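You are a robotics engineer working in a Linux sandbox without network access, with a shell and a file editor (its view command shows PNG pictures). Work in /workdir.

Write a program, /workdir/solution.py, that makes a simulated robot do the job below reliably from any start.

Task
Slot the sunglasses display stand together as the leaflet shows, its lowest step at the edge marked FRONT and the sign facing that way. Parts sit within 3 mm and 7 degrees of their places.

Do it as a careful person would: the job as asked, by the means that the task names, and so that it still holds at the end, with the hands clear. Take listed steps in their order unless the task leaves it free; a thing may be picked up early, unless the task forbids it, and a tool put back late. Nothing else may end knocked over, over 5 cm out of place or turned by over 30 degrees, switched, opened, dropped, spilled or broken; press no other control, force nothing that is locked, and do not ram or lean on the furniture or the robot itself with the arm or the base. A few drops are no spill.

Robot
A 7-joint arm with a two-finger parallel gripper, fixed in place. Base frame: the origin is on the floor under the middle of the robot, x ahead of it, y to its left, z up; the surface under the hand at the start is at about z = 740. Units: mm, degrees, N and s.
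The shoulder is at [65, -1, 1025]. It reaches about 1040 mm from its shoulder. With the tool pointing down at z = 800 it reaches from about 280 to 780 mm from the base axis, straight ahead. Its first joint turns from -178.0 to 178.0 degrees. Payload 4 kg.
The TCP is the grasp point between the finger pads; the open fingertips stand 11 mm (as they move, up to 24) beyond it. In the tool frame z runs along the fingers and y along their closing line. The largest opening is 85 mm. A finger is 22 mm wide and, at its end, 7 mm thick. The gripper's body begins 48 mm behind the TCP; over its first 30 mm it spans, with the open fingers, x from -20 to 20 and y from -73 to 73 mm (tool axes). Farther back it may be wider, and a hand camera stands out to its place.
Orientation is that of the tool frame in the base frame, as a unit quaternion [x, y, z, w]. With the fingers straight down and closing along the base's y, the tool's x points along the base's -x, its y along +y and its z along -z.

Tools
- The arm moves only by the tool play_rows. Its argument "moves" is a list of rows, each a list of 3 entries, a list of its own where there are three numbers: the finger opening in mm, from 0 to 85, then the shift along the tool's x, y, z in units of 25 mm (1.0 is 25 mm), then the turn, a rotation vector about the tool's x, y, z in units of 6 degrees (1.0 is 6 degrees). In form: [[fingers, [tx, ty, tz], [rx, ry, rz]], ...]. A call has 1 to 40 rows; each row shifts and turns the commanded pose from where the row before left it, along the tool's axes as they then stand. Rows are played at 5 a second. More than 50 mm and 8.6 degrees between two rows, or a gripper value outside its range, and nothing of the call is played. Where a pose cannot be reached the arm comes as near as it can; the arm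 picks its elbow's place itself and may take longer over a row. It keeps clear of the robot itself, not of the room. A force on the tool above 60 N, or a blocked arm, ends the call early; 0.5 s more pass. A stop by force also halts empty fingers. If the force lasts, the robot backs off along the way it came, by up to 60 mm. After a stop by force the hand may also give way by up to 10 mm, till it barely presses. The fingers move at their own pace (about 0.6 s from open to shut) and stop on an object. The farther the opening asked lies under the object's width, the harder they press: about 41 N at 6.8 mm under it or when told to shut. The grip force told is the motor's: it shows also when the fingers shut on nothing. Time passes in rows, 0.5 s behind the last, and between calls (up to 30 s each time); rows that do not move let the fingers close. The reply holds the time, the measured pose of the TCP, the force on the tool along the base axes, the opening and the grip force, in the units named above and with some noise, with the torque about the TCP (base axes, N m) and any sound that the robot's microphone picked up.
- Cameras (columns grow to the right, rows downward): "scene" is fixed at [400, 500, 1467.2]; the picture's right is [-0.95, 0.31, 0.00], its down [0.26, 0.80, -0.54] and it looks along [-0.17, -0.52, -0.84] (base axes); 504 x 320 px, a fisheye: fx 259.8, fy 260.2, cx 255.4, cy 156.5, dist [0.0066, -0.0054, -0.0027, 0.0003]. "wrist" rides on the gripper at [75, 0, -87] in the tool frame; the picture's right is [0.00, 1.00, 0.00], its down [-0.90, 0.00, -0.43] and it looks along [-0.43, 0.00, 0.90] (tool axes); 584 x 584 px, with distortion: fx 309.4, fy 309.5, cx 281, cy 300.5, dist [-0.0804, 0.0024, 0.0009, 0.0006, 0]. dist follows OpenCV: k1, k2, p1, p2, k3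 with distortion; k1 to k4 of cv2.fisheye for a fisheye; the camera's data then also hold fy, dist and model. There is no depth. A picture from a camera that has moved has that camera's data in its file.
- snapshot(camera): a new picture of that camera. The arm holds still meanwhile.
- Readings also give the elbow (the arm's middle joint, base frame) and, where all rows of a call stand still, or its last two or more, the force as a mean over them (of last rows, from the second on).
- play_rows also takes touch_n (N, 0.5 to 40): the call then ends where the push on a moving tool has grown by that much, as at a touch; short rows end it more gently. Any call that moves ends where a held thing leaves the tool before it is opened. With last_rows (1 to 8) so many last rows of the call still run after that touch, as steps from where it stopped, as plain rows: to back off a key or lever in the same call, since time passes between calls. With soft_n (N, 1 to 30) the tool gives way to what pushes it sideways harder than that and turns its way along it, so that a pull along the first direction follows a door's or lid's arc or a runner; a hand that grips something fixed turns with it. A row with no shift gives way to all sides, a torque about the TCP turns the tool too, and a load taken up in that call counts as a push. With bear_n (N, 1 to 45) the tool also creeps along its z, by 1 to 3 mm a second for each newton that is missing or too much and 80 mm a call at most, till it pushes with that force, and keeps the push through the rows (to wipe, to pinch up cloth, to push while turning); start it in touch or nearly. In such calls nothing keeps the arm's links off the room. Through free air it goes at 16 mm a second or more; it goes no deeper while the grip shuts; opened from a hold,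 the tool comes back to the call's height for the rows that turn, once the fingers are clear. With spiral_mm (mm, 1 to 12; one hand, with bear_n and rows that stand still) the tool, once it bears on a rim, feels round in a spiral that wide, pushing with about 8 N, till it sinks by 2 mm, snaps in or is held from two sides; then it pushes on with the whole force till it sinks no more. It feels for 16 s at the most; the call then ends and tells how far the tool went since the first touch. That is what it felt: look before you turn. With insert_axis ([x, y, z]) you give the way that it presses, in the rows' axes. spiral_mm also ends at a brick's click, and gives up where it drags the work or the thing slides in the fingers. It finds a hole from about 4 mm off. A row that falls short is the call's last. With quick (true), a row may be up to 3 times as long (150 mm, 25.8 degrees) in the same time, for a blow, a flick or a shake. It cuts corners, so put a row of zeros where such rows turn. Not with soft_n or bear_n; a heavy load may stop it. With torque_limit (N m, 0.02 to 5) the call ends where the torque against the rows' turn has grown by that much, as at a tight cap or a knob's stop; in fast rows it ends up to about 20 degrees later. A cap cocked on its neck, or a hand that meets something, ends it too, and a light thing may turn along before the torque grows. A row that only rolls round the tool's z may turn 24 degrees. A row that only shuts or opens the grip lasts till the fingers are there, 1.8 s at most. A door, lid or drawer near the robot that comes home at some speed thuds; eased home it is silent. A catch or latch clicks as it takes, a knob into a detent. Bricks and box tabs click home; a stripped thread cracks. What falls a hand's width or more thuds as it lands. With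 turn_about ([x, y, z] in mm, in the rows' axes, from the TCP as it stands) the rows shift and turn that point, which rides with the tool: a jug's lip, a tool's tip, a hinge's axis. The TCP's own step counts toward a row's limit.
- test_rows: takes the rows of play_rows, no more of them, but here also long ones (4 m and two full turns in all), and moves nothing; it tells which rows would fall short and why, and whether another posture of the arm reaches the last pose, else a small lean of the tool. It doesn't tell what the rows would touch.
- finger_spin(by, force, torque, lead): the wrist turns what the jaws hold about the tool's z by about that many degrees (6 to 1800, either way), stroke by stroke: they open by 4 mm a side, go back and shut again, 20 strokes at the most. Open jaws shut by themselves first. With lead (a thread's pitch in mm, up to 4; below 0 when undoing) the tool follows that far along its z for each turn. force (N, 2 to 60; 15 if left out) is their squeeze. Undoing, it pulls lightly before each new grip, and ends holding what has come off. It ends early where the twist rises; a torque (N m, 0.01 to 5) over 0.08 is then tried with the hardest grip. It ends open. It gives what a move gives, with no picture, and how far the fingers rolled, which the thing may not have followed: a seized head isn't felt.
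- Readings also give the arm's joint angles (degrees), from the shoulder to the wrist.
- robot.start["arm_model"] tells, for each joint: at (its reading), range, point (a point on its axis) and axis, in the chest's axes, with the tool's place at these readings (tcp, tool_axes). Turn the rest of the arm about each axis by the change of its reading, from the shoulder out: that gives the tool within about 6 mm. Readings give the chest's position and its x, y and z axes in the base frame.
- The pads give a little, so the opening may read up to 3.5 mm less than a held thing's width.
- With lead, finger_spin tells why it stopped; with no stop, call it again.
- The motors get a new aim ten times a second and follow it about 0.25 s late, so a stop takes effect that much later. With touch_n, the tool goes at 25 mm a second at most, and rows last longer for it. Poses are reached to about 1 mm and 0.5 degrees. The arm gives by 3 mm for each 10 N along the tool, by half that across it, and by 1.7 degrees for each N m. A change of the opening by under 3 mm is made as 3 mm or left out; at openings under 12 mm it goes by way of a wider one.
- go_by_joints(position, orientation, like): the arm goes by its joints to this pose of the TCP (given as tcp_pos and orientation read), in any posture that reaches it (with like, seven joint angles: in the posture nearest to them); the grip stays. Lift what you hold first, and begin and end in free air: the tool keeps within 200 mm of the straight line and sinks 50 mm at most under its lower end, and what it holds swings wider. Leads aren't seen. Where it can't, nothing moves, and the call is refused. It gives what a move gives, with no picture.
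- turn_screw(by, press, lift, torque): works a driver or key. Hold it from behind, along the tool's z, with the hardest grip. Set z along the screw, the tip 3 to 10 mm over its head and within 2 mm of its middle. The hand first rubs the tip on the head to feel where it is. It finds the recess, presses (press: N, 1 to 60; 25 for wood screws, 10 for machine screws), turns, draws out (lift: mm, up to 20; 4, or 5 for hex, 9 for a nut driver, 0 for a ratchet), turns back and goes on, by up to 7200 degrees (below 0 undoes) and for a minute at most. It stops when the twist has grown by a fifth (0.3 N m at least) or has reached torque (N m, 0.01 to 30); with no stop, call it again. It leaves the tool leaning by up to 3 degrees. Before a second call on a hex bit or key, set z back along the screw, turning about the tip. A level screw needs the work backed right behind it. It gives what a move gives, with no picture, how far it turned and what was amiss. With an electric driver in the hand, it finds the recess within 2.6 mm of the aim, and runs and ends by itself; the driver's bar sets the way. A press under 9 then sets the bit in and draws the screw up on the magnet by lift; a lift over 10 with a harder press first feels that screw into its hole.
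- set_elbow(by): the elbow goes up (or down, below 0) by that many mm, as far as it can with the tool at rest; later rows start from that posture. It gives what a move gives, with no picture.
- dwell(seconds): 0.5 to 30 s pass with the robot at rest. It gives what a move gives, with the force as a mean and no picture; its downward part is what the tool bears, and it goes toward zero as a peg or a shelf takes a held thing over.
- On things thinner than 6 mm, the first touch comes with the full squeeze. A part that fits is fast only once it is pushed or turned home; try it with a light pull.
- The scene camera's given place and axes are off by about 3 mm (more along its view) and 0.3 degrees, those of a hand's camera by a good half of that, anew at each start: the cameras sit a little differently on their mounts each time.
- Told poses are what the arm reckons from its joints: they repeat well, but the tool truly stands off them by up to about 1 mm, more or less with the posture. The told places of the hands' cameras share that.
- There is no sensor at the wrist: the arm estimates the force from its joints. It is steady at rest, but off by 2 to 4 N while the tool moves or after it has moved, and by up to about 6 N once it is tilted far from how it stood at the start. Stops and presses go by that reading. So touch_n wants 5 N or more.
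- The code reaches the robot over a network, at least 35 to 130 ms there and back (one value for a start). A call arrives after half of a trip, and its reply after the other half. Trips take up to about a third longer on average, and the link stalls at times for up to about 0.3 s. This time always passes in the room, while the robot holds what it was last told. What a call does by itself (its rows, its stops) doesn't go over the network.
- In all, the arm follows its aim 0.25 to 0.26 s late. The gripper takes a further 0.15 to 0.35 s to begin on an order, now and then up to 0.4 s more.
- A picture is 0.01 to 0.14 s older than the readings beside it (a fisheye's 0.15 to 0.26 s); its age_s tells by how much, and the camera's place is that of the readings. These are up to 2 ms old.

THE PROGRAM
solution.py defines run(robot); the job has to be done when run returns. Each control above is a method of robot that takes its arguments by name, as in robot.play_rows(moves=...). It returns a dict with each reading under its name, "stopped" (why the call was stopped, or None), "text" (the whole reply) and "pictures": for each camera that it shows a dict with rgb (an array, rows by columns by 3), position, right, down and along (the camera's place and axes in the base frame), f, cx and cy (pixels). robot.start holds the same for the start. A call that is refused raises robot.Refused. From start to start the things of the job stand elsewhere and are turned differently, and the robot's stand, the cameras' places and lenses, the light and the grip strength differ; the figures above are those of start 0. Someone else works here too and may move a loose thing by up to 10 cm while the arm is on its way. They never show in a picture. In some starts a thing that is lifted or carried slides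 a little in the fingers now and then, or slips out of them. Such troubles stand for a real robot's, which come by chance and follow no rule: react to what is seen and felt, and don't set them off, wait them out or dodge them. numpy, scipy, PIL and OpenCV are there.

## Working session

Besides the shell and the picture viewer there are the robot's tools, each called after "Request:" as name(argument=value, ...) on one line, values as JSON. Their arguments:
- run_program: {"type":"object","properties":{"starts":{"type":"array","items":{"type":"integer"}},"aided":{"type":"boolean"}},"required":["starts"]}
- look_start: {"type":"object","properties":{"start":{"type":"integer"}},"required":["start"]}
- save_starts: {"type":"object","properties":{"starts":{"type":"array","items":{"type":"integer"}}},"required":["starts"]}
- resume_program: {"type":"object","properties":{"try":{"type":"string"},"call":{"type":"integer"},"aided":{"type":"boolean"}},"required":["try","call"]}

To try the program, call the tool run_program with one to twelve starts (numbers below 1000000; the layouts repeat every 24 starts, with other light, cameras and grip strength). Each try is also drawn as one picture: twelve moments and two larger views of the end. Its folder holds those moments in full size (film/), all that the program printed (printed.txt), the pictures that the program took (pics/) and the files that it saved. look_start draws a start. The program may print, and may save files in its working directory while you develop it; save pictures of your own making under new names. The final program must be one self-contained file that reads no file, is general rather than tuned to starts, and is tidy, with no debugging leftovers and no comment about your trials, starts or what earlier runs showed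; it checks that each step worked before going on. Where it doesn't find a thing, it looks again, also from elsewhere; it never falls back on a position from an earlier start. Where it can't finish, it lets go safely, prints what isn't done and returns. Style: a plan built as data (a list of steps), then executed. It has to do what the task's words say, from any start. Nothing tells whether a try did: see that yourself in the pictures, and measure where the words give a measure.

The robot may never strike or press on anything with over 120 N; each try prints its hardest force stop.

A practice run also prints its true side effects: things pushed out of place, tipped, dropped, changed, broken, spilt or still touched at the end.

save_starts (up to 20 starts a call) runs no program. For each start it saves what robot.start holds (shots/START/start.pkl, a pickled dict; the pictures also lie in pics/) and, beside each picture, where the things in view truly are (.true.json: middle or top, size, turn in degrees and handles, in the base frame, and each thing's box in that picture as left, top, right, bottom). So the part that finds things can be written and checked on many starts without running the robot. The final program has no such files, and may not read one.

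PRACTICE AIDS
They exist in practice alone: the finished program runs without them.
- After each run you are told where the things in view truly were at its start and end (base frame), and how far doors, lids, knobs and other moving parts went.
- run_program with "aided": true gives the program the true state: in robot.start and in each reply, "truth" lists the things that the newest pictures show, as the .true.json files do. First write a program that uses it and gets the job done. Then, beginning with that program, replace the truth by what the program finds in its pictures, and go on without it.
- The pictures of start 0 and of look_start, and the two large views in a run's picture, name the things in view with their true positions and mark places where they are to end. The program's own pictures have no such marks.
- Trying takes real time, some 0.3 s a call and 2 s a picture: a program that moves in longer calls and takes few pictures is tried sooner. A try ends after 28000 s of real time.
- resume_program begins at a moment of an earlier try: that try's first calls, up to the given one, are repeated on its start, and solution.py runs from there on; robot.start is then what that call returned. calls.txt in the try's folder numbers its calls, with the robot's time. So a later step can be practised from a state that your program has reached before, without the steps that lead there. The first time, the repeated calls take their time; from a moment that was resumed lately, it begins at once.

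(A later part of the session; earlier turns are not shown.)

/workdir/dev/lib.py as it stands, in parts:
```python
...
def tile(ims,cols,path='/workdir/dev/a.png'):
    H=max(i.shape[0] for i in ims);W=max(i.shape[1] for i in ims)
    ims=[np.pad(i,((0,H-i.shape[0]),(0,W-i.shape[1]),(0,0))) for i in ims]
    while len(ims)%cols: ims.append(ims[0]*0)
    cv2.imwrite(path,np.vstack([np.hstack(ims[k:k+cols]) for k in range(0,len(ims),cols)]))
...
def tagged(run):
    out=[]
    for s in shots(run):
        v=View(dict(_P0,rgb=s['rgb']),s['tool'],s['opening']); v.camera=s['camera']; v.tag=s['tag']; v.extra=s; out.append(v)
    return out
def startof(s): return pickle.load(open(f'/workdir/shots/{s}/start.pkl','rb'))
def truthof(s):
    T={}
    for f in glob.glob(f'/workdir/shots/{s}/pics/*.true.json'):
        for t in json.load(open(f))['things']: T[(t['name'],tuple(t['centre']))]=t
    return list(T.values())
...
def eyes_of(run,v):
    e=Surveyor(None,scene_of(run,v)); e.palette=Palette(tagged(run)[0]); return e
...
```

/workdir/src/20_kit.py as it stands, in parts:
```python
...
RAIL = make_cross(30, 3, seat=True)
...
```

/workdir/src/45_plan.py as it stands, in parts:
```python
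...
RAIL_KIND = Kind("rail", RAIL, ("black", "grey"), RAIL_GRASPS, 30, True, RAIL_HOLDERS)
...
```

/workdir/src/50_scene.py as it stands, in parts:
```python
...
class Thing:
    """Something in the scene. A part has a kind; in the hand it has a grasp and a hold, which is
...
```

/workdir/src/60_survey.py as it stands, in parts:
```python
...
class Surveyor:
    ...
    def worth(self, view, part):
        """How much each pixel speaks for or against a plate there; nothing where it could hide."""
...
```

```bash
cd /workdir; cat src/70_job.py; cat dev/lib.py dev/sum.py dev/s.py
```

```text
# ---------------------------------------------------------------- building

MOVES_PER_STEP = 16
TROUBLES_PER_STEP = 9
NUDGES = ((0, 0), (0, 0), (0.9, 0.6), (-0.9, -0.6), (0.9, -0.6), (-0.9, 0.6))


class Builder:
    """Carries out the steps of a plan."""

    def __init__(self, robot):
        self.arm = Arm(robot)
        self.scene = Scene(self.arm.model)
        self.planner = Planner(self.scene)
        self.eyes = Surveyor(self.arm, self.scene)
        self.failures = (Trouble, robot.Refused)

    def undone(self, plan):
        return [step for step in plan if step.name not in self.scene.built]

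    def carry_out(self, plan):
        """Works on the first step that is not done, until a look at the whole stand finds none."""
        moves, troubles, surveyed = collections.Counter(), collections.Counter(), False
        while self.undone(plan) or not surveyed:
            step = (self.undone(plan) or plan[-1:])[0]
            if moves[step.name] == MOVES_PER_STEP or troubles[step.name] == TROUBLES_PER_STEP:
                return
            try:
                if surveyed:
                    moves[step.name] += 1
                    self.advance(step)
                    surveyed = bool(self.undone(plan))
                else:
                    self.free_hand()
                    self.eyes.survey()
                    surveyed = True
            except self.failures as trouble:
                print(f"{step.name}: {trouble}")
                troubles[step.name] += 1
                surveyed = False

    def advance(self, step):
        """Moves the step's part once: into the stand, or to where it can be grasped better."""
        scene = self.scene
        parts = [part for part in scene.loose if part.kind is step.kind]
        if scene.missing(step.kind) > 0:
            raise Trouble(f"a {step.kind.name} is not in sight")
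        for part in sorted(parts, key=lambda p: (p.upright, np.linalg.norm(p.middle - scene.base.middle))):
            self.study(part)
            if part not in scene.loose:
                return
            if scene.is_home(step, part.place):
                return self.accept(part, step)
            if transfer := self.planner.transfer(part, step):
                if self.take(part, transfer.grasp, transfer.lift):
                    self.put(part, transfer.spot)
                return
        raise Trouble(f"there is no way to take the {step.kind.name}")

    def study(self, part):
        """Looks closely at a part and at its neighbours, as far as they are only roughly known."""
        for other in [other for other in self.scene.loose if not other.measured]:
            if other is part or clearance(other.shape, other.place, [(part.shape, part.place)], 40) < 35:
                self.eyes.inspect(other)

    def accept(self, part, step):
        """Counts a part to the stand once a picture shows it in its place."""
        self.scene.loose.remove(part)
        part.step, self.scene.built[step.name] = step, part
        if not self.eyes.confirm(part, [self.arm.look()]):
            del self.scene.built[step.name]
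            self.scene.loose.append(part)
            raise Trouble(f"the {part.kind.name} does not sit in its place")

    # ---- taking a part

    def take(self, part, grasp, lift):
        """Grips and lifts the part, unless the last look shows that the grasp has to be replanned."""
        arm, scene, planned = self.arm, self.scene, part.place
        arm.grip(grasp.opening)
        self.eyes.travel(planned @ grasp.hand @ pose(-APPROACH * Z))
        view = arm.look()
        in_holder = part.upright and part.shape is not REST
        doubt = (3, 2.5, 0.1, 1, 0.1, 1) if in_holder else (0.8, 0.8, 0.15, 0.2, 0.2, 0.8)
        match = self.eyes.measure([part], [view], doubt, least=0.55)
        part.measured = match.good and match.worst > 0.35
        self.eyes.watch_rests(view)
        if (part not in scene.loose or not part.measured or gap(planned, part.place)[0] > 8
                or self.planner.station_room(part, part.place, grasp, lift) < 0.5):
            return False
        tool = part.place @ grasp.hand
        arm.move(tool @ pose(-46 * Z))
        arm.feel(tool, 4.5)
        if gap(arm.tool, tool)[0] > 2.5:
            raise Trouble(f"the fingers met something on the way to the {part.kind.name}")
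        arm.grip(0)
        scene.loose.remove(part)
        part.grasp, part.hold, scene.load = grasp, inverse(arm.tool) @ part.place, part
        part.hold[1, 3] -= (part.hold @ grasp.hand)[1, 3]
        self.expect_load()
        if arm.feel(shifted(arm.aim, lift), 6, 12):
            arm.glide(tool, 4)
            self.release(part)
            raise Trouble(f"the {part.kind.name} is caught on something")
        self.expect_load()
        return True

    def expect_load(self):
        part = self.scene.load
        if not self.arm.holds(part.grasp.width):
            raise Trouble(f"the {part.kind.name} is not in the fingers")

    def release(self, part):
        self.arm.grip(part.grasp.opening)
        part.place, part.measured, self.scene.load = self.arm.tool @ part.hold, False, None
        self.scene.loose.append(part)
        self.arm.move(self.arm.aim @ pose(-APPROACH * Z), 12)

    # ---- putting a part in or down

    def measure_hold(self, part, view):
        """Finds how the part sits in the fingers, between which it may have slid or turned."""
        hiders, pivot, outcomes = self.eyes.hiders(view, part), view.tool @ pose(10 * Z), []
        for slide, turn, start in ((0.15, 0.6, 0), (1.2, 2, 0), (5, 6, 0), (5, 6, 15), (5, 6, -15)):
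            place = pivot @ pose(turn=start * Y) @ inverse(pivot) @ view.tool @ part.hold
            move, match = fit([(view, part.shape, place, hiders)], (slide, 0.25, slide, 0.5, turn, 0.4), pivot)
            score = match.share + 0.3 * match.worst - 0.04 * min(len(outcomes), 3)
            outcomes.append((score, inverse(view.tool) @ move @ place))
            if score > 1.12 or len(outcomes) == 3 and max(score for score, _ in outcomes) > 0.9:
                break
        score, hold = max(outcomes, key=lambda outcome: outcome[0])
        if score < 0.6:
            raise Trouble(f"the {part.kind.name} does not show in the fingers")
        part.hold = hold

    def measure_spot(self, spot, view):
        """Corrects the places of the things that make up a spot, as this view shows them."""
        carriers = [thing for thing, _ in spot.ties]
        if spot.entry:
            group = self.scene.stand if spot.step else carriers
            if not self.eyes.measure(group, [view], (1.5, 1.5, 0, 0, 0, 0.5), least=0.5).good:
                raise Trouble(f"the {'stand' if spot.step else 'holder'} is not where it was")
        for part in [thing for thing in carriers if thing.step]:
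            self.eyes.measure([part], [view], (0.4, 0.4, 0, 0, 0, 0), search=False)

    def aim_at(self, part, spot):
        """Holds the part just over its spot, as the camera shows both."""
        for _ in range(4):
            self.eyes.travel(shifted(spot.place, spot.rise) @ inverse(part.hold))
            self.expect_load()
            view = self.arm.look()
            self.measure_hold(part, view)
            self.measure_spot(spot, view)
            distance, angle = gap(view.tool @ part.hold, shifted(spot.place, spot.rise))
            if distance < 3.5 and angle < 2:
                return
        raise Trouble(f"the {part.kind.name} does not come to rest over its place")

    def lower(self, home):
        """Feels the held part down, with a light push wherever it stops; tells whether it is home."""
        arm = self.arm
        for _ in range(5):
            arm.feel(shifted(arm.aim, (home[2, 3] - 6 - arm.aim[2, 3]) * Z))
            stop = arm.tool[2, 3]
            arm.glide(shifted(arm.aim, -4 * Z), 1.5)
            sunk = stop - arm.tool[2, 3]
            arm.glide(shifted(arm.aim, (arm.tool[2, 3] - 0.7 - arm.aim[2, 3]) * Z), 3)
            if sunk < 1.2 or arm.tool[2, 3] < home[2, 3] - 4:
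                break
        return abs(arm.tool[2, 3] - home[2, 3]) < 4

    def put(self, part, spot):
        arm = self.arm
        for nudge in NUDGES:
            self.aim_at(part, spot)
            home = spot.place @ pose((*nudge, 0)) @ inverse(part.hold)
            arm.move(shifted(home, (spot.entry + 4) * Z), 6)
            if self.lower(home):
                self.release(part)
                if spot.step:
                    part.place = spot.place
                    self.accept(part, spot.step)
                return
            self.expect_load()
            arm.move(shifted(arm.aim, (home[2, 3] - arm.aim[2, 3]) * Z + spot.rise), 5)
        raise Trouble(f"the {part.kind.name} does not go into its place")

    # ---- getting out of trouble

    def free_hand(self):
        """Puts away whatever the hand holds, and gets it clear of the things around it."""
        arm, scene = self.arm, self.scene
        if scene.load and not arm.holds(scene.load.grasp.width):
            arm.grip(min(max(arm.opening + 10, scene.load.grasp.opening), 85))
            scene.load = None
        if scene.load:
            spot = self.planner.refuge(scene.load)
            if spot is None:
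                raise Trouble(f"there is no place for the {scene.load.kind.name}")
            self.put(scene.load, spot)
        elif scene.table_frame is not None and scene.room(arm.aim, arm.opening, WAY_ROOM) < WAY_ROOM:
            arm.glide(arm.aim @ pose(-40 * Z), 8, touch_n=2 * TOUCH)
        arm.grip(LOOKING_OPENING)

    def withdraw(self):
        """Lets go of anything still held, on whatever is below it if need be, and takes the hand up."""
        arm, scene = self.arm, self.scene
        with contextlib.suppress(*self.failures):
            self.free_hand()
        with contextlib.suppress(*self.failures):
            if scene.load:
                arm.feel(shifted(arm.aim, (TABLE_Z - arm.aim[2, 3]) * Z), 5)
                self.release(scene.load)
            if arm.tool[2, 3] < TABLE_Z + 250:
                self.eyes.look_at(scene.base.middle, 440)


def run(robot):
    builder = Builder(robot)
    builder.carry_out(PLAN)
    builder.withdraw()
    undone = [step.name for step in builder.undone(PLAN)]
    print("Not done: " + ", ".join(undone) if undone else "The stand is built.")
import glob,pickle,json,sys,time
exec('\n\n'.join(open(f).read() for f in sorted(glob.glob('/workdir/src/*.py'))))
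def shots(run): return pickle.load(open(f'/workdir/runs/{run}/shots.pkl','rb'))
def draw(view,items,scale=3,crop=None,gamma=0.75):
    im=(255*(view.rgb[...,::-1]/255.)**gamma).astype('u1')
    im=cv2.resize(im,None,fx=scale,fy=scale,interpolation=cv2.INTER_CUBIC)
    allp=[]
    for it in items:
        shape,place=it[:2]; others=it[2] if len(it)>2 else []
        P=apply(place,shape.points); seen=view.unhidden(P,[(shape,place,-.15)]+others)
        for u in view.project(P[seen]):
            allp.append(u); cv2.circle(im,tuple(np.rint(((u+.5)*scale-.5)*16).astype(int)),16,(255,0,255),-1,cv2.LINE_AA,4)
    if crop=='auto' and allp:
        a=np.array(allp); crop=(*np.maximum(a.min(0)-15,0),*(a.max(0)+15))
    if crop is not None and crop!='auto':
        c=(np.array(crop)*scale).astype(int); im=im[c[1]:c[3],c[0]:c[2]]
    return im
def tile(ims,cols,path='/workdir/dev/a.png'):
    H=max(i.shape[0] for i in ims);W=max(i.shape[1] for i in ims)
    ims=[np.pad(i,((0,H-i.shape[0]),(0,W-i.shape[1]),(0,0))) for i in ims]
    while len(ims)%cols: ims.append(ims[0]*0)
    cv2.imwrite(path,np.vstack([np.hstack(ims[k:k+cols]) for k in range(0,len(ims),cols)]))
np.set_printoptions(precision=2,suppress=True,linewidth=170)
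def views(run,idx=None):
    out=[]
    for s in shots(run):
        if 'wrist' in s['pictures']:
            v=View(s['pictures']['wrist']); v.tool=v.told@inverse(MOUNT); v.opening=s.get('grip',85.2); out.append(v)
    return out if idx is None else [out[i] for i in idx]
def handof(v,m=3): return (hand_shape(round(v.opening)),v.camera@inverse(MOUNT),m)
def fitpart(shape,place,vs,doubt,others=[],search=True):
    c=pose(shape.middle)
    f=lambda x: place@c@pose(x[:3],x[3:6])@inverse(c)
    m=align([(v,shape,[handof(v)]+others) for v in vs],lambda x:[inverse(v.camera)@f(x) for v in vs],doubt,search)
    return f(m.values),m
def calib(vs,place):
    f=lambda x: place@pose(x[:3],(0,0,x[3]))
    def model(x): return [inverse(v.told@pose(x[4:7],x[7:10])@pose(x[10+6*i:13+6*i],x[13+6*i:16+6*i]))@f(x) for i,v in enumerate(vs)]
    m=align([(v,BASE,[handof(v)]) for v in vs],lambda x:model(np.r_[x,np.zeros(6*len(vs))]),[3,3,1,1,2,2,2,.2,.2,.2])
    x0=np.r_[m.values,np.zeros(6*len(vs))]
    m=align([(v,BASE,[handof(v)]) for v in vs],lambda x:model(x0+x),[3,3,1,1,2,2,2,.2,.2,.2]+[.2,.2,.2,.02,.02,.02]*len(vs),False)
    x=x0+m.values
    return f(x),x,m
def calibrated(run,idx,B):
    vs=views(run); P,x,m=calib([vs[i] for i in idx],B)
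    for v in vs: v.camera=v.told@pose(x[4:7],x[7:10])
    return vs,P
def edge_report(shape,items,normal=Y,minn=6):
    acc={}
    for v,place,others in items:
        t=Trace(v,shape,place,[handof(v)]+others,5)
        if not len(t.points): continue
        miss,w=t.nearest(np.zeros(len(t.points)))
        idx=[np.flatnonzero((shape.points==p).all(1))[0] for p in t.points]
        for i,k in enumerate(idx):
            p,tg=shape.points[k],shape.tangents[k]
            n=np.cross(normal,tg)
            if np.linalg.norm(n)<.9 or abs(miss[i])>3 or w[i]<.4: continue
            if np.abs(n).max()<.999: continue
            ax=np.abs(n).argmax(); n=np.eye(3)[ax]
            g=(v.project(apply(place,p+.1*n))-t.pixels[i])@t.normals[i]/.1
            if abs(g)>.6: acc.setdefault(('xyz'[ax],round(p[ax],1)),[]).append(miss[i]/g)
    print('; '.join(f'{k[0]}={k[1]}: {k[1]+np.median(d):.2f} ({len(d)},{np.std(d):.1f})' for k,d in sorted(acc.items()) if len(d)>=minn))
_P0=pickle.load(open('/workdir/shots/0/start.pkl','rb'))['pictures']['wrist']
def tagged(run):
    out=[]
    for s in shots(run):
        v=View(dict(_P0,rgb=s['rgb']),s['tool'],s['opening']); v.camera=s['camera']; v.tag=s['tag']; v.extra=s; out.append(v)
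    return out
def startof(s): return pickle.load(open(f'/workdir/shots/{s}/start.pkl','rb'))
def truthof(s):
    T={}
    for f in glob.glob(f'/workdir/shots/{s}/pics/*.true.json'):
        for t in json.load(open(f))['things']: T[(t['name'],tuple(t['centre']))]=t
    return list(T.values())
def startview(s):
    st=startof(s); return View(st['pictures']['wrist'],pose_of(Rotation.from_quat(st['orientation']).as_matrix(),st['tcp_pos']),85.)
def truth_scene(s,upto=0):
    st=startof(s); sc=Scene(Kinematics(st)); T=truthof(s)
    b=[t for t in T if t['name']=='display base']
    if not b: return None
    B=flat(*b[0]['centre'][:2],740,b[0]['yaw']); sc.fixtures['base']=Thing(BASE,B)
    sc.table_frame=B; sc.table_extent=np.array([[-590,-226],[595,500]]); sc.fixtures['wall']=Thing(WALL,B@pose((595,0,0)))
    P=B@flat(290,-20,0); Q=B@flat(-350,-20,0); L=B@flat(0,205,0)
    for t in T:
        F=flat(*t['centre'][:2],740,t['yaw'])
        if t['name'].startswith('right'): P=F
        if t['name'].startswith('left'): Q=F
        if 'leaflet' in t['name']: L=F@pose((0,-96,0))
    sc.fixtures.update({'rail board':Thing(RAIL_BOARD,P),'side board':Thing(SIDE_BOARD,Q),'leaflet':Thing(LEAFLET,L)})
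    sc.loose=[Thing(SIDE,Q@flat(0,h.y,12),SIDE_KIND) for h in SIDE_HOLDERS]+[Thing(RAIL,P@flat(0,h.y,12),RAIL_KIND) for h in RAIL_HOLDERS]+[Thing(SIGN,Q@flat(0,-80,12),SIGN_KIND)]
    for k in REST_KINDS:
        t=[t for t in T if t['name']==k.name][0]; z=t['centre'][2]
        i=0 if t['tilt']<20 else 3 if t['tilt']>100 else 2 if z==751 else 1
        sc.loose.append(Thing(REST,flat(*t['centre'][:2],752 if z>765 else 740,t['yaw']+(90 if i==1 else 0))@REST_STANCES[i],k))
    return sc
def show(run,idx,cols=3,size=500,overlay=True,crop=None):
    vs=tagged(run); ims=[]
    for i in idx:
        v=vs[i]; e=v.extra; items=[(globals()[n],p) for n,p,k,l in e['things'] if len(globals()[n].points)]
        if e['load']: items.append((globals()[e['load'][0]],v.tool@e['load'][1]))
        im=draw(v,items if overlay else [],2,crop); im=cv2.resize(im,(size,size*im.shape[0]//im.shape[1]),interpolation=cv2.INTER_AREA)
        cv2.putText(im,f'{i} {v.tag[:28]}',(5,15),0,.5,(0,0,255)); ims.append(im)
    tile(ims,cols)
def scene_of(run,v):
    """The scene as the program knew it at a logged view."""
    s=int(run.split('start')[-1]); sc=Scene(Kinematics(startof(s%24))); K={k.name:k for k in PLATE_KINDS+REST_KINDS}
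    N={'BASE':'base','RAIL_BOARD':'rail board','SIDE_BOARD':'side board','LEAFLET':'leaflet','WALL':'wall','TABLE':'table','COLUMN':'column'}
    for n,p,k,l in v.extra['things']:
        t=Thing(globals()[n],p,K.get(k))
        if not k: sc.fixtures[N[n]]=t
        elif l: sc.loose.append(t)
        else: t.step=PLAN[len(sc.built)]; sc.built[t.step.name]=t
    sc.table_frame=sc.base.place; sc.table_extent=v.extra.get('extent',np.array([[-590,-226],[595,500]]))
    return sc
def eyes_of(run,v):
    e=Surveyor(None,scene_of(run,v)); e.palette=Palette(tagged(run)[0]); return e
def simulate(sc,step,part,tool):
    pl=Planner(sc); line=''; t0=time.time(); ok=False
    for k in range(5):
        f=pl.transfer(part,step)
        if not f: line+=' FAIL'; break
        g,lift,spot=f; target=spot.place
        try:
            p1=sc.path(tool,part.place@g.hand@pose(-APPROACH*Z),g.opening)
            sc.loose.remove(part); sc.load=part; part.hold=inverse(g.hand)
            p2=sc.path(shifted(part.place@g.hand,lift),shifted(target@g.hand,spot.rise),g.width)
        except Trouble: line+=' NOPATH'; p1=p2=[]
        a,b=leans_of(part.place@g.hand)[0],leans_of(target@g.hand)[0]
        line+=' '+('' if spot.step else 'H' if spot.entry else 'U' if target[2,2]>.9 else 'L')+f'{a:.0f}'+(f'>{b:.0f}' if abs(a-b)>3 else '')+(f'w{g.width}' if g.width not in (6,20,24) else '')+('~' if np.linalg.norm(lift)>33 else '')+(f'({len(p1)}{len(p2)})' if max(len(p1),len(p2))>3 else '')
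        sc.load=None; tool=target@g.hand@pose(-APPROACH*Z); part.place=target
        if part not in sc.loose: sc.loose.append(part)
        if spot.step: ok=True; break
        if target[2,2]>.9 and part.shape is REST: part.place=flat(*target[:2,3],740,yaw_of(target[:,0]))
    sc.loose.remove(part); part.place=pl.stand_spots(step)[0].place; part.step=step; sc.built[step.name]=part
    return line+(f'[{time.time()-t0:.0f}s]' if time.time()-t0>6 else ''),tool
import sys,glob,re,pickle
for d in sorted(glob.glob('/workdir/runs/'+sys.argv[1]+'*')):
    try: L=open(d+'/log.txt').read().split('\n')
    except Exception: print(d,'no log'); continue
    low=[l.split()[-1] for l in L if ' lower ' in l and 'above' in l]
    print(d.split('/')[-1],' '.join(L[-2].split()),'looks',sum('look#' in l for l in L),'takes',sum(' took ' in l for l in L),'lower',' '.join(low))
    prev=None;n=0
    for l in L:
        if any(k in l for k in ('TROUBLE','CRASH','DROPPED','took False','Error')+tuple(sys.argv[2:])) and 'for practice' not in l:
            t=re.sub(r'\s+',' ',l).replace('<carry_out','').replace('<run','').replace('; the commanded pose is now the measured one','')
            if t.split()[1:]!=prev and n<(40 if sys.argv[2:] else 12): print('   ',t[:170]); n+=1
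            prev=t.split()[1:]
from lib import *
a=sys.argv[1:]; run=[r.split('/')[-1] for r in glob.glob('/workdir/runs/'+a[0]+'*')][0]
idx=[int(x) for x in a[1:] if x.isdigit()]
show(run,idx,min(3,len(idx)),460 if len(idx)>2 else 700,'raw' not in a)
```

```bash
cd /workdir; python3 dev/sum.py 014 transfer place_plate | cut -c1-200 | head -70; grep -n -B12 -A12 "upper arm" runs/014_start0/log.txt | cut -c1-220 | head -80; ls runs/014_start0 runs/014_start0/film
```

```text
014_start0 440.1 END 3 looks 58 takes 6 lower 1.2 11.7 11.7 11.5 0.1 0.2
     44.2 place_plate side 1.24 (array([103.5, 673.7, 836.2]), array([-0.01, -0.01, 1. ]))
     44.2 transfer left side lean [24. -0.] > [25. 0.] w 24 40 tcp in part [ 66. -1. 162.] lift [-19. 11. 32.] to stand [284. 533. 747.] up [0. 0. 1.]
     71.7 transfer right side lean [25. 0.] > [25. 0.] w 24 40 tcp in part [ 66. -1. 162.] lift [ 0. 0. 32.] to stand [383. 433. 747.] up [0. 0. 1.]
     98.0 DROPPED at [400. 440. 955.] 0.90
     109.0 place_plate side 1.23 (array([350.6, 395.1, 844.3]), array([0.01, 0. , 1. ]))
     120.7 place_plate side 1.34 (array([350.4, 393.2, 842.5]), array([-0., 0., 1.]))
     120.7 transfer right side lean [25. 0.] > [25. 0.] w 24 40 tcp in part [ 66. 1. 162.] lift [ 0. 0. 32.] to stand [384. 434. 747.] up [0. 0. 1.]
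     167.5 transfer lowest rail lean [-0. 1.] > [0. 0.] w 6 18 tcp in part [-0. -0. 28.] lift [-11. 19. 32.] to stand [295. 445. 771.] up [0. 0. 1.]
     212.6 place_plate rail 1.31 (array([563.5, 274.5, 767.5]), array([-0. , 0.01, 1. ]))
     212.6 transfer middle rail lean [ 6. -1.] > [6. 0.] w 6 18 tcp in part [-1. 0. 28.] lift [ 0. 0. 32.] to stand [326. 474. 809.] up [0. 0. 1.]
     230.0 DROPPED at [540. 265. 841.] 0.09
     255.6 place_plate rail 0.72 (array([271.7, 473.2, 857.5]), array([ 0.99, -0.06, 0.14]))
     277.1 place_plate rail 0.73 (array([740.9, 53.5, 754.9]), array([-0.01, -0.42, 0.91]))
     277.1 slow place_plate 4.2
     303.5 place_plate rail 0.59 (array([527.4, 279.6, 768. ]), array([ 0.02, -0.01, -1. ]))
     303.5 slow place_plate 5.8
     303.5 TROUBLE advance a rail is not in sight
     333.7 place_plate rail 0.73 (array([273.1, 472.9, 862.1]), array([-0.97, -0.08, -0.22]))
     354.2 place_plate rail 0.83 (array([673.5, -12.9, 755.4]), array([0.03, 0.42, 0.91]))
     354.2 slow place_plate 4.0
     354.2 TROUBLE look_at<inspect_plate<inspect<study there is no place to look from
     374.7 place_plate rail 0.92 (array([271.8, 473.5, 860.9]), array([ 0.97, 0.06, -0.23]))
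     386.6 place_plate rail 0.35 (array([128.5, 355.7, 828.1]), array([0.96, 0.02, 0.28]))
     393.1 place_plate rail 1.05 (array([490.1, 316.9, 830.4]), array([-0.97, 0.23, 0.13]))
     393.1 transfer middle rail lean [-35. -13.] > [48. 0.] w 6 18 tcp in part [35. 0. 32.] lift [-11. 19. 32.] to stand [326. 475. 809.] up [0. 0. 1.]
     402.0 took False
     410.8 place_plate rail 0.57 (array([384.1, 185.1, 829.5]), array([ 0.74, -0.49, -0.46]))
     419.9 TROUBLE move<follow<travel<look_at a move was stopped in row 7: the arm was blocked (upper arm on something outside)
     429.6 TROUBLE move<follow<travel<look_at the hand did not get to its place
014_start12 926.3 END 9 looks 112 takes 22 lower 1.3 2.1 0.3 0.9 0.2 -0.6 1.4 1.7 0.6 1.4 3.2 2.2 0.6 0.5
     31.9 transfer left side lean [25. 0.] > [25. 0.] w 24 40 tcp in part [ 66. -1. 162.] lift [ 0. 0. 32.] to stand [286. 534. 747.] up [0. 0. 1.]
     61.6 transfer right side lean [25. 0.] > [25. 0.] w 24 40 tcp in part [ 66. -1. 162.] lift [ 0. 0. 32.] to stand [385. 435. 747.] up [0. 0. 1.]
     87.8 DROPPED at [407. 446. 979.] 0.90
     99.9 place_plate side 1.31 (array([357.7, 398.9, 844.4]), array([0., 0., 1.]))
     132.1 place_plate side 1.35 (array([357.9, 398.9, 844.1]), array([-0., -0., 1.]))
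     132.1 transfer right side lean [25. 0.] > [25. 0.] w 24 40 tcp in part [ 66. 1. 162.] lift [ 0. 0. 32.] to stand [385. 435. 747.] up [0. 0. 1.]
     157.9 transfer lowest rail lean [-0. -0.] > [0. 0.] w 6 18 tcp in part [-0. -0. 28.] lift [ 0. 0. 32.] to stand [295. 444. 771.] up [0. 0. 1.]
     199.7 place_plate rail 1.36 (array([540.1, 264.2, 765.7]), array([ 0. , -0.02, 1. ]))
     199.7 transfer middle rail lean [0. 1.] > [0. 0.] w 6 18 tcp in part [ 0. 0. 28.] lift [ 0. 0. 32.] to stand [327. 475. 809.] up [0. 0. 1.]
     208.2 took False
     219.2 place_plate rail 1.36 (array([540. , 264. , 766.5]), array([-0., -0., 1.]))
     219.2 transfer middle rail lean [ 6. -0.] > [6. 0.] w 6 18 tcp in part [ 1. -0. 28.] lift [ 0. 0. 32.] to stand [327. 475. 809.] up [0. 0. 1.]
     241.5 DROPPED at [425. 286. 902.] 0.49
     255.4 place_plate rail 0.39 (array([280.7, 473.5, 866. ]), array([ 0.98, 0.02, -0.19]))
     273.8 place_plate rail 0.99 (array([404.7, 317.2, 772.6]), array([ 0.14, -0.02, -0.99]))
     273.8 slow place_plate 4.7
     294.6 place_plate rail 1.45 (array([427.8, 286.1, 767.6]), array([-0.01, 0.01, 1. ]))
     294.6 transfer middle rail lean [0. 0.] > [0. 0.] w 6 18 tcp in part [-0. -0. 28.] lift [-22. 0. 32.] to stand [326. 476. 809.] up [0. 0. 1.]
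     321.2 transfer top rail lean [-0. -0.] > [0. 0.] w 6 18 tcp in part [ 0. 0. 28.] lift [ 0. 0. 32.] to stand [358. 507. 847.] up [0. 0. 1.]
     370.5 transfer red nose rest lean [-34. 0.] > [61. 0.] w 20 29 tcp in part [-18. 0. 22.] lift [ 0. 0. 32.] to table [634. 105. 742.] up [-0.2 0. 1. ]
     411.1 transfer red nose rest lean [ 0. -0.] > [0. 0.] w 20 30 tcp in part [-0. -0. 46.] lift [ 0. 0. 32.] to stand [295. 444. 781.] up [0. 0. 1.]
     442.3 transfer yellow nose rest lean [ 1. -0.] > [ 1. -0.] w 20 29 tcp in part [-18. -0. 11.] lift [ 0. 0. 32.] to table [580. 45. 757.] up [-0.9 0. -0.3]
     474.8 transfer yellow nose rest lean [-29. -0.] > [66. 0.] w 20 29 tcp in part [-19. 0. 20.] lift [ 0. 0. 32.] to table [634. 105. 742.] up [-0.2 0. 1. ]
     515.9 transfer yellow nose rest lean [ 0. -0.] > [0. 0.] w 20 30 tcp in part [ 0. 0. 46.] lift [ 0. 0. 32.] to stand [328. 475. 819.] up [0. 0. 1.]
     555.4 transfer blue nose rest lean [-5. 0.] > [-5. -0.] w 20 29 tcp in part [-19. 0. 15.] lift [22. 0. 32.] to table [161. 475. 751.] up [-1. 0. 0.]
     562.5 took False
     575.3 transfer blue nose rest lean [-1. 0.] > [-1. -0.] w 20 29 tcp in part [-18. 0. 11.] lift [ 0. 0. 32.] to table [134. 474. 757.] up [-0.9 0. -0.3]
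     617.3 transfer blue nose rest lean [-41. 1.] > [56. 0.] w 20 29 tcp in part [-18. 0. 23.] lift [ 0. 0. 32.] to table [ 37. 526. 742.] up [-0.2 0. 1. ]
     658.6 transfer blue nose rest lean [2. 0.] > [0. 0.] w 20 30 tcp in part [-0. -0. 46.] lift [ 0. 0. 32.] to stand [358. 506. 857.] up [0. 0. 1.]
     706.9 place_plate sign 1.36 (array([ 33. , 643.5, 784.9]), array([0. , 0.01, 1. ]))
     706.9 transfer sign lean [6. 0.] > [6. 0.] w 6 18 tcp in part [ 1. -0. 61.] lift [ 19. -11. 32.] to stand [382. 530. 889.] up [0. 0. 1.]
     719.4 took False
     731.7 place_plate sign 1.37 (array([ 33. , 643.5, 785.3]), array([0. , 0.01, 1. ]))
     731.7 transfer sign lean [ 6. -1.] > [6. 0.] w 6 18 tcp in part [-1. 0. 61.] lift [ 19. -11. 32.] to stand [382. 530. 889.] up [0. 0. 1.]
     738.5 took False
     748.0 place_plate sign 1.37 (array([ 32.8, 643.7, 785.4]), array([-0. , 0.01, 1. ]))
     748.0 transfer sign lean [6. 1.] > [6. 0.] w 6 18 tcp in part [ 1. -0. 61.] lift [ 19. -11. 32.] to stand [382. 530. 889.] up [0. 0. 1.]
     768.3 DROPPED at [108. 597. 882.] 0.15
     778.8 place_plate sign 0.74 (array([114.6, 603.9, 833. ]), array([0.64, 0.05, 0.76]))
399- 396.6   grip 18 -> 18.0 0.0
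400- 402.0   went 2 [521. 270. 847.] q [  7.  46.  -5.  88. -40.  58. -34.] w 18.0
401- 402.0 look#55 take<advance<carry_out
402- 402.0   fit take RAIL 1 [-1.94 -1.33 -0.04 -0.05  0.13 -0.88] 89 0.3 0.1 BAD
403- 402.0   took False
404- 406.6   went 2 [508. 426. 993.] q [ 56.  50.  18.  42.   2.  92. -98.] w 18.0
405- 406.6 look#56 look_at<inspect_plate<inspect
406- 410.8   went 1 [366. 382. 967.] q [ 77.  20.  13. 107.  33.  42. -82.] w 18.0
407- 410.8 look#57 look_at<inspect_plate<inspect
408- 410.8   place_plate rail 0.57 (array([384.1, 185.1, 829.5]), array([ 0.74, -0.49, -0.46]))
409- 410.8   settle rail False [490.1 316.9 830.4] up [-0.97  0.23  0.13]
410- 416.6   q3 61.2 [105.0, -135.0, 1421.0] follow<travel<look_at
411: 419.9   play glide<move<follow 7 stopped in row 7: the arm was blocked (upper arm on something outside) z 914.2 aim 911.0 F [2.4, 1.5, 0.8] w 18.0 0.0 []
412: 419.9 TROUBLE move<follow<travel<look_at a move was stopped in row 7: the arm was blocked (upper arm on something outside); the commanded pose is now the measured one
413- 420.9   grip 30 -> 30.0 0.1
414- 424.4   q3 85.9 [245.9, -49.0, 1398.9] follow<travel<look_at
415- 429.6 TROUBLE move<follow<travel<look_at the hand did not get to its place
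416- 430.4   grip 30 -> 30.0 0.0
417- 432.0 TROUBLE move<follow<travel<look_at the hand did not get to its place
418- 432.8   grip 30 -> 30.0 0.0
419- 434.5 TROUBLE move<follow<travel<look_at the hand did not get to its place
420- 435.2   grip 30 -> 30.0 0.1
421- 436.9 TROUBLE move<follow<travel<look_at the hand did not get to its place
422- 437.6   grip 30 -> 30.0 0.1
423- 439.3 TROUBLE move<follow<travel<look_at the hand did not get to its place
424- 440.1   grip 30 -> 30.0 0.1
runs/014_start0:
calls.txt
film
film.png
log.txt
pics
printed.txt
shots.pkl
solution.py

runs/014_start0/film:
00_0s.png
01_31s.png
02_50s.png
03_74s.png
04_91s.png
05_126s.png
06_150s.png
07_188s.png
08_223s.png
09_293s.png
10_368s.png
11_440s.png
```

```bash
cd /workdir; tail -32 runs/014_start0/calls.txt | cut -c1-260; python3 - <<'Q'
import pickle,numpy as np
np.set_printoptions(precision=1,suppress=True)
s=pickle.load(open('shots/0/start.pkl','rb'))
for k,v in s['arm_model'].items(): print(k,np.array(v) if not isinstance(v,str) else v)
Q
```

```text
213 396.6 s play_rows
214 400.2 s play_rows
215 402.0 s play_rows
216 402.1 s snapshot
217 403.6 s play_rows
218 406.6 s play_rows
219 406.6 s snapshot
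220 408.5 s play_rows
221 410.8 s play_rows
222 410.9 s snapshot
223 414.3 s play_rows
224 416.6 s play_rows
225 419.9 s play_rows
226 420.9 s play_rows
227 423.6 s play_rows
228 424.4 s play_rows
229 426.6 s set_elbow
230 428.9 s play_rows
231 429.6 s play_rows
232 430.4 s play_rows
233 431.3 s play_rows
234 432.0 s play_rows
235 432.8 s play_rows
236 433.7 s play_rows
237 434.5 s play_rows
238 435.2 s play_rows
239 436.1 s play_rows
240 436.9 s play_rows
241 437.6 s play_rows
242 438.5 s play_rows
243 439.3 s play_rows
244 440.1 s play_rows
at [83.6 17.9 -0.1 86.3  0.  75.9 96.2]
range [[-175.  175.]
 [-126.  126.]
 [-175.  175.]
 [   2.  145.]
 [-175.  175.]
 [-117.  117.]
 [-175.  175.]]
point [[  60.     0.  -128.4]
 [  65.3   -0.6    0. ]
 [  78.9   62.8  200.2]
 [  79.8  127.7  400.5]
 [  95.5  329.3  349.4]
 [ 106.6  431.4  323.5]
 [ 106.2  431.1  156.1]]
axis [[ 0.   0.   1. ]
 [-1.   0.1  0. ]
 [-0.  -0.3 -1. ]
 [-1.   0.1  0. ]
 [-0.1 -1.   0.2]
 [-1.   0.1  0. ]
 [ 0.   0.   1. ]]
slides [False False False False False False False]
tcp [106.1 430.9  14. ]
tool_axes [[-1.  0.  0.]
 [ 0.  1. -0.]
 [-0. -0. -1.]]
```

View /workdir/runs/014_start0/film.png

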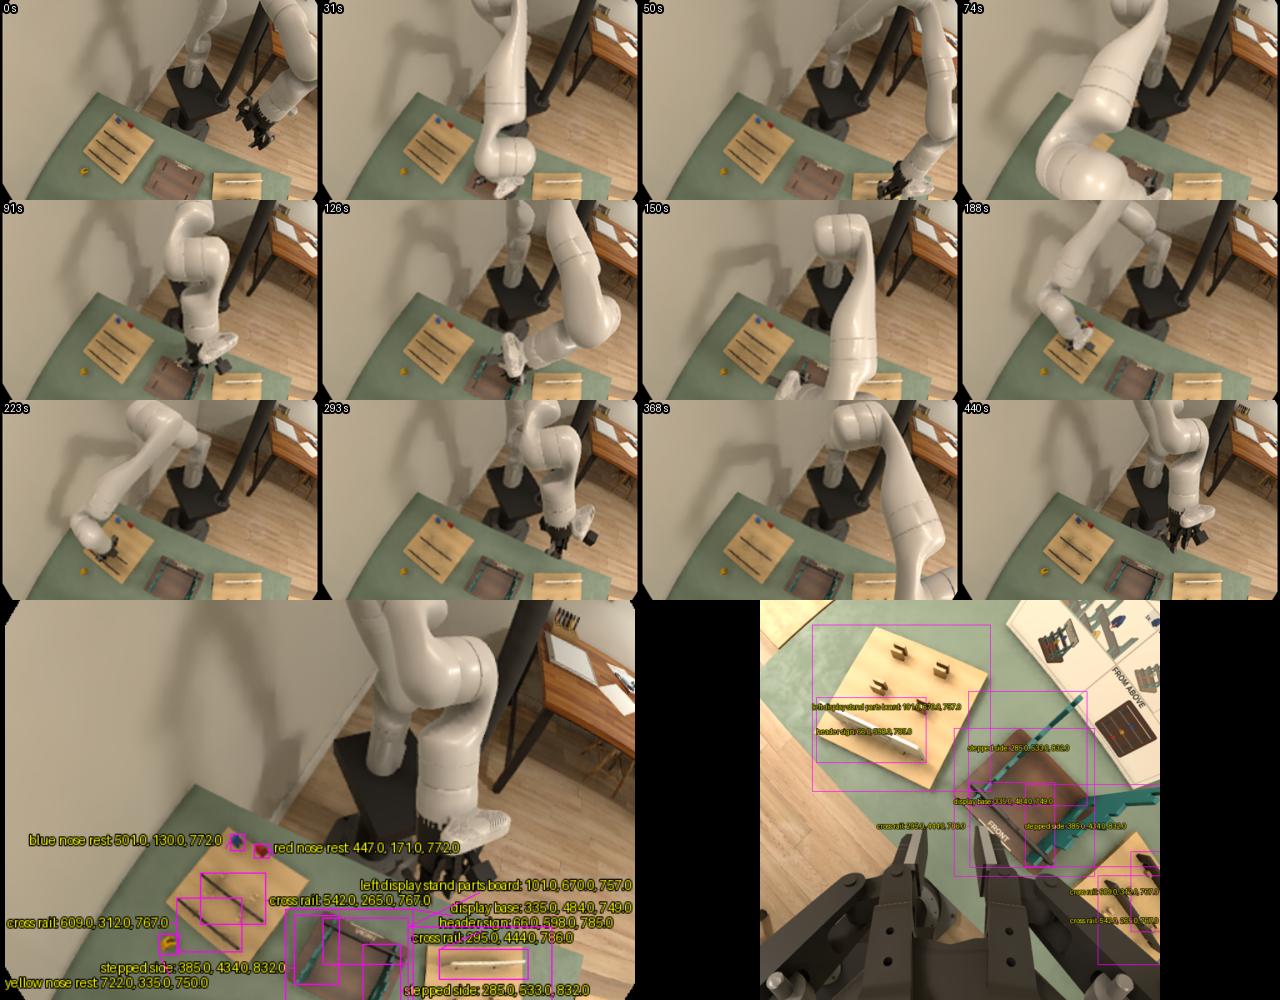

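```bash
cd /workdir; python3 - <<'Q'
import cv2,numpy as np,json
ims=[]
for s in (0,5,8,12):
    import glob
    f=glob.glob(f'shots/{s}/pics/*scene.png')[0]
    ims.append(cv2.resize(cv2.imread(f),None,fx=1.4,fy=1.4,interpolation=cv2.INTER_CUBIC))
    j=json.load(open(f.replace('.png','.json'))); print(s,{k:j[k] for k in j if k in('position','along')})
cv2.imwrite('dev/a.png',np.vstack([np.hstack(ims[:2]),np.hstack(ims[2:])]))
Q
grep -n "q3\|went" runs/014_start0/log.txt | tail -12
```

```text
0 {'position': [400.0, 500.0, 1467.2], 'along': [-0.1663, -0.5152, -0.8408]}
5 {'position': [50.0, 500.0, 1307.2], 'along': [0.7744, -0.1387, -0.6172]}
8 {'position': [50.0, 650.0, 1467.2], 'along': [0.6988, -0.1498, -0.6994]}
12 {'position': [220.0, 650.0, 1307.2], 'along': [-0.206, -0.4053, -0.8907]}
343: 354.2   went 1 [ 194.  724. 1036.] q [ 63.  48. -22.  45.  -4.  66.  43.] w 30.0
365: 369.4   went 1 [ 131.  616. 1073.] q [ 70.  36. -18.  54.   2.  78.  34.] w 30.0
367: 372.1   went 1 [ 297.  411. 1073.] q [57. 12. -4. 90.  1. 63. -1.] w 30.0
369: 374.7   went 1 [ 442.  196. 1073.] q [36.  6. 10. 98. -2. 62.  2.] w 30.0
388: 384.9   went 1 [153. 398. 997.] q [ 60.   1. -24. 124.  19.  28. -32.] w 30.0
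390: 386.6   went 1 [ 186.  475. 1037.] q [ 65.  27. -16.  74.   8.  80. -16.] w 30.0
394: 393.1   went 1 [ 295.  618. 1012.] q [ 70.  58.   4.  19.  -3. 103. -93.] w 30.0
400: 402.0   went 2 [521. 270. 847.] q [  7.  46.  -5.  88. -40.  58. -34.] w 18.0
404: 406.6   went 2 [508. 426. 993.] q [ 56.  50.  18.  42.   2.  92. -98.] w 18.0
406: 410.8   went 1 [366. 382. 967.] q [ 77.  20.  13. 107.  33.  42. -82.] w 18.0
410: 416.6   q3 61.2 [105.0, -135.0, 1421.0] follow<travel<look_at
414: 424.4   q3 85.9 [245.9, -49.0, 1398.9] follow<travel<look_at
```

View /workdir/dev/a.png

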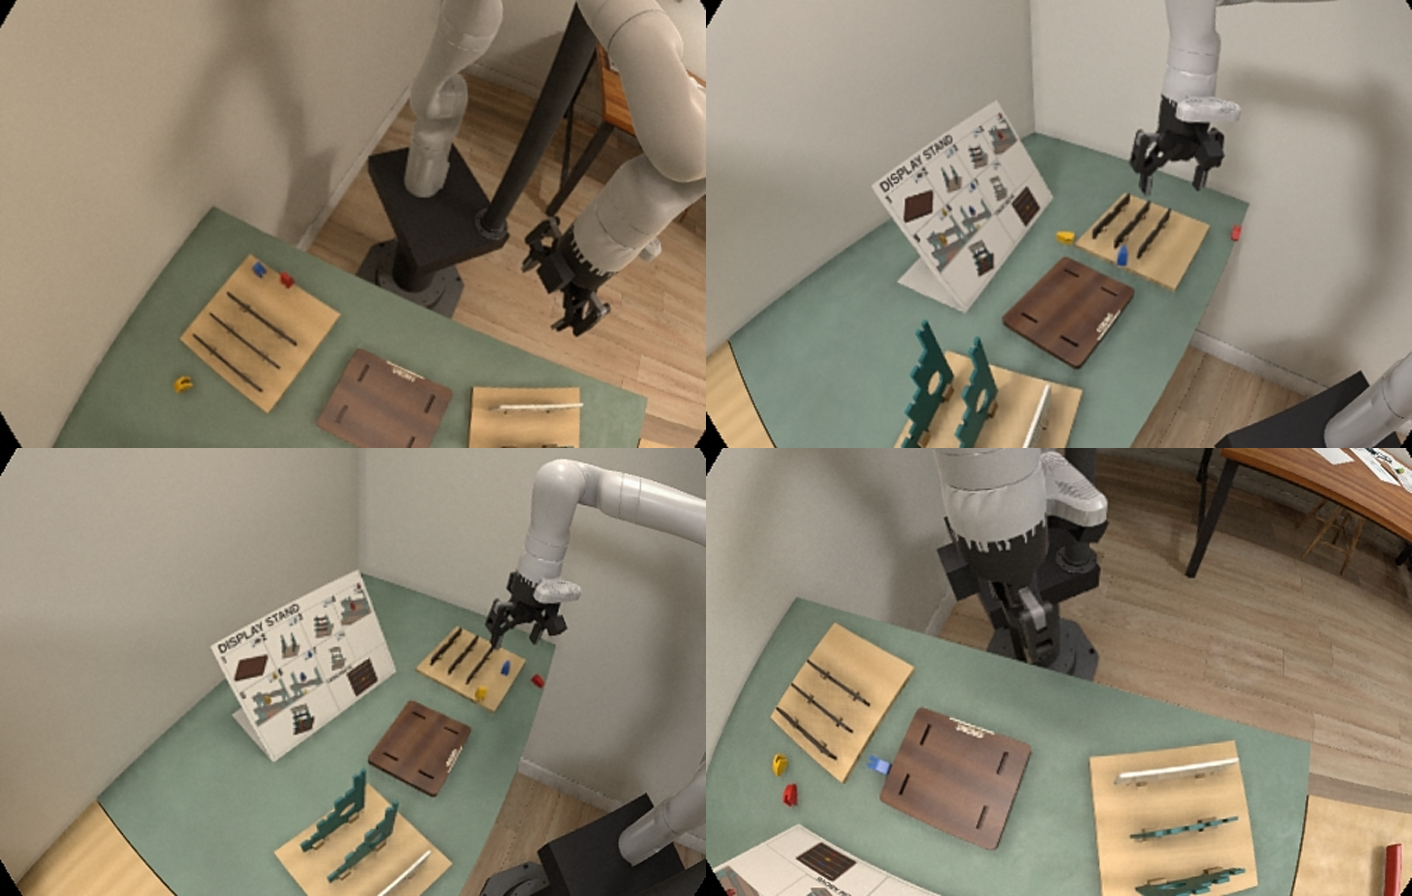

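```bash
cd /workdir; cat > dev/t.py <<'Q'
from lib import *
def ray(s,px):
    p=startof(s)['pictures']['scene']
    K=np.array([[p['f'],0,p['cx']],[0,p['fy'],p['cy']],[0,0,1.]])
    u=cv2.fisheye.undistortPoints(np.array([[px]],float),K,np.array(p['dist'],float))[0,0]
    return np.array(p['position']),np.array(p['right'])*u[0]+np.array(p['down'])*u[1]+np.array(p['along'])
for s,px in ((0,(350,158.6)),(0,(304,135)),(12,((1073-706)/1.4,(560-448)/1.4))):
    e,d=ray(s,px); print(s,e+d*(740-e[2])/d[2])
e,d=ray(0,(414,0)); print([e+d*(z-e[2])/d[2] for z in (1000,1100,1200,1300)])
for s in range(24):
    try: st=startof(s)
    except: continue
    T=truthof(s); b=[t for t in T if t['name']=='display base']
    print(s,np.array(st['pictures']['scene']['position']),np.array(st['tcp_pos']),b and (b[0]['centre'],b[0]['yaw']), np.array(st['chest position']))
Q
python3 dev/t.py
```

```text
0 [-52.93 163.23 740.  ]
0 [ 63.18  20.97 740.  ]
12 [-45.07 172.86 740.  ]
[array([-941.02, -555.57, 1000.  ]), array([-653.99, -329.63, 1100.  ]), array([-366.96, -103.7 , 1200.  ]), array([ -79.92,  122.24, 1300.  ])]
0 [ 400.   500.  1467.2] [ 106.   431.1 1038.7] ([335.0, 484.0, 749.0], -45.0) [   0.1   -0.1 1024.8]
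1 [ 220.   500.  1467.2] [ 404.3  252.5 1077.7] ([441.0, 448.0, 749.0], -45.0) [  -0.     0.1 1024.7]
2 [ 400.   650.  1307.2] [333.1 318.  998.6] ([335.0, 484.0, 749.0], -45.0) [   0.     0.  1024.8]
3 [ 220.   500.  1467.2] [ 258.   380.4 1052.1] ([371.0, 519.0, 749.0], -45.0) [  -0.1    0.  1024.9]
4 [ 220.   650.  1307.2] [ 151.6  434.1 1021.5] ([335.0, 413.0, 749.0], -45.0) [  -0.1    0.2 1024.9]
5 [  50.   500.  1307.2] [ 483.5  248.3 1004.5] ([477.0, 413.0, 749.0], -45.0) [  -0.1   -0.2 1024.8]
6 [ 400.   500.  1307.2] [ 38.9 458.2 991.8] ([406.0, 413.0, 749.0], -45.0) [   0.1   -0.1 1024.7]
7 [  50.   650.  1307.2] [ 383.3  290.5 1034.9] ([406.0, 342.0, 749.0], -45.0) [   0.2    0.1 1024.9]
8 [  50.   650.  1467.2] [ 479.1  256.2 1043.2] ([477.0, 413.0, 749.0], -45.0) [  -0.2   -0.2 1024.9]
9 [  50.   500.  1307.2] [  30.   375.7 1086.4] [] [   0.     0.  1024.9]
10 [  50.   650.  1467.2] [ 365.5  279.1 1074.9] ([406.0, 484.0, 749.0], -45.0) [  -0.3   -0.1 1024.7]
11 [ 220.   650.  1307.2] [ 376.8  275.9 1090.6] ([406.0, 413.0, 749.0], -45.0) [  -0.    -0.1 1024.8]
12 [ 220.   650.  1307.2] [165.5 428.9 990.6] ([335.0, 484.0, 749.0], -45.0) [  -0.2    0.1 1024.7]
13 [ 220.   650.  1467.2] [ 454.8   68.6 1025. ] [] [  -0.    -0.2 1024.7]
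14 [ 220.   650.  1307.2] [ 159.2  431.7 1038.2] ([441.0, 448.0, 749.0], -45.0) [  -0.1   -0.  1024.8]
15 [  50.   650.  1307.2] [ 62.9 455.6 998.3] ([335.0, 484.0, 749.0], -45.0) [   0.    -0.  1024.7]
16 [ 400.   650.  1307.2] [ 308.4  300.3 1043.2] ([406.0, 413.0, 749.0], -45.0) [  -0.1   -0.  1024.8]
17 [ 400.   650.  1307.2] [ 264.7  353.  1063.9] [] [   0.    -0.1 1024.9]
18 [ 220.   650.  1307.2] [ 419.5   99.2 1091.3] [] [  -0.1    0.  1024.9]
19 [ 220.   650.  1307.1] [ 445.9  310.6 1067.8] ([371.0, 448.0, 749.0], -45.0) [   0.2   -0.1 1024.9]
20 [ 400.   650.  1467.2] [  95.1  449.3 1049.3] [] [   0.1    0.  1024.7]
21 [ 400.   650.  1307.2] [ 483.2  -97.9 1022.2] ([579.0, 105.0, 749.0], -90.0) [   0.1    0.1 1024.9]
22 [  50.   650.  1307.2] [ 516.5  129.6 1012.1] ([529.0, 55.0, 749.0], -90.0) [   0.2   -0.1 1024.7]
23 [ 400.   500.  1467.2] [240.7 391.8 999.7] ([441.0, 448.0, 749.0], -45.0) [   0.     0.1 1024.8]
```

```bash
cd /workdir; grep -n "look#" runs/014_start0/log.txt | sed -n 22,45p | cut -c1-70 | paste - - ; cat > dev/t.py <<'Q'
from lib import *
run='014_start0'; vs=tagged(run)
idx=[int(a) for a in sys.argv[1:]]
e=eyes_of(run,vs[idx[-1]+1]); part=Thing(RAIL,None,RAIL_KIND)
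ims=[]
for i in idx:
    v=vs[i]; w=e.worth(v,part)
    ims.append(cv2.resize(v.rgb[...,::-1].astype('u1'),(460,460)))
for i in idx:
    v=vs[i]; w=e.worth(v,part)
    ims.append(cv2.resize(cv2.cvtColor(((w+1)*127).clip(0,255).astype('u1'),cv2.COLOR_GRAY2BGR),(460,460)))
tile(ims,len(idx))
Q
python3 dev/t.py 28 29 30
```

```text
149: 143.3 look#21 aim_at<put<advance	160: 150.7 look#22 aim_at<put<advance
171: 158.0 look#23 aim_at<put<advance	182: 167.5 look#24 accept<put<advance
190: 181.4 look#25 take<advance<carry_out	197: 192.4 look#26 aim_at<put<advance
210: 203.3 look#27 accept<put<advance	216: 210.6 look#28 look_at<inspect_plate<inspect
218: 212.6 look#29 look_at<inspect_plate<inspect	225: 219.2 look#30 take<advance<carry_out
239: 239.7 look#31 look_at<survey<carry_out	241: 243.3 look#32 look_at<survey<carry_out
243: 245.8 look#33 look_at<survey<carry_out	260: 255.6 look#34 look_at<confirm<survey
265: 263.5 look#35 look_at<survey<carry_out	268: 267.7 look#36 look_at<survey<carry_out
270: 270.7 look#37 look_at<survey<carry_out	273: 277.1 look#38 look_at<survey<carry_out
291: 292.7 look#39 look_at<survey<carry_out	293: 300.3 look#40 look_at<survey<carry_out
295: 303.5 look#41 look_at<survey<carry_out	317: 327.5 look#42 look_at<survey<carry_out
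319: 331.0 look#43 look_at<survey<carry_out	321: 333.7 look#44 look_at<survey<carry_out
```

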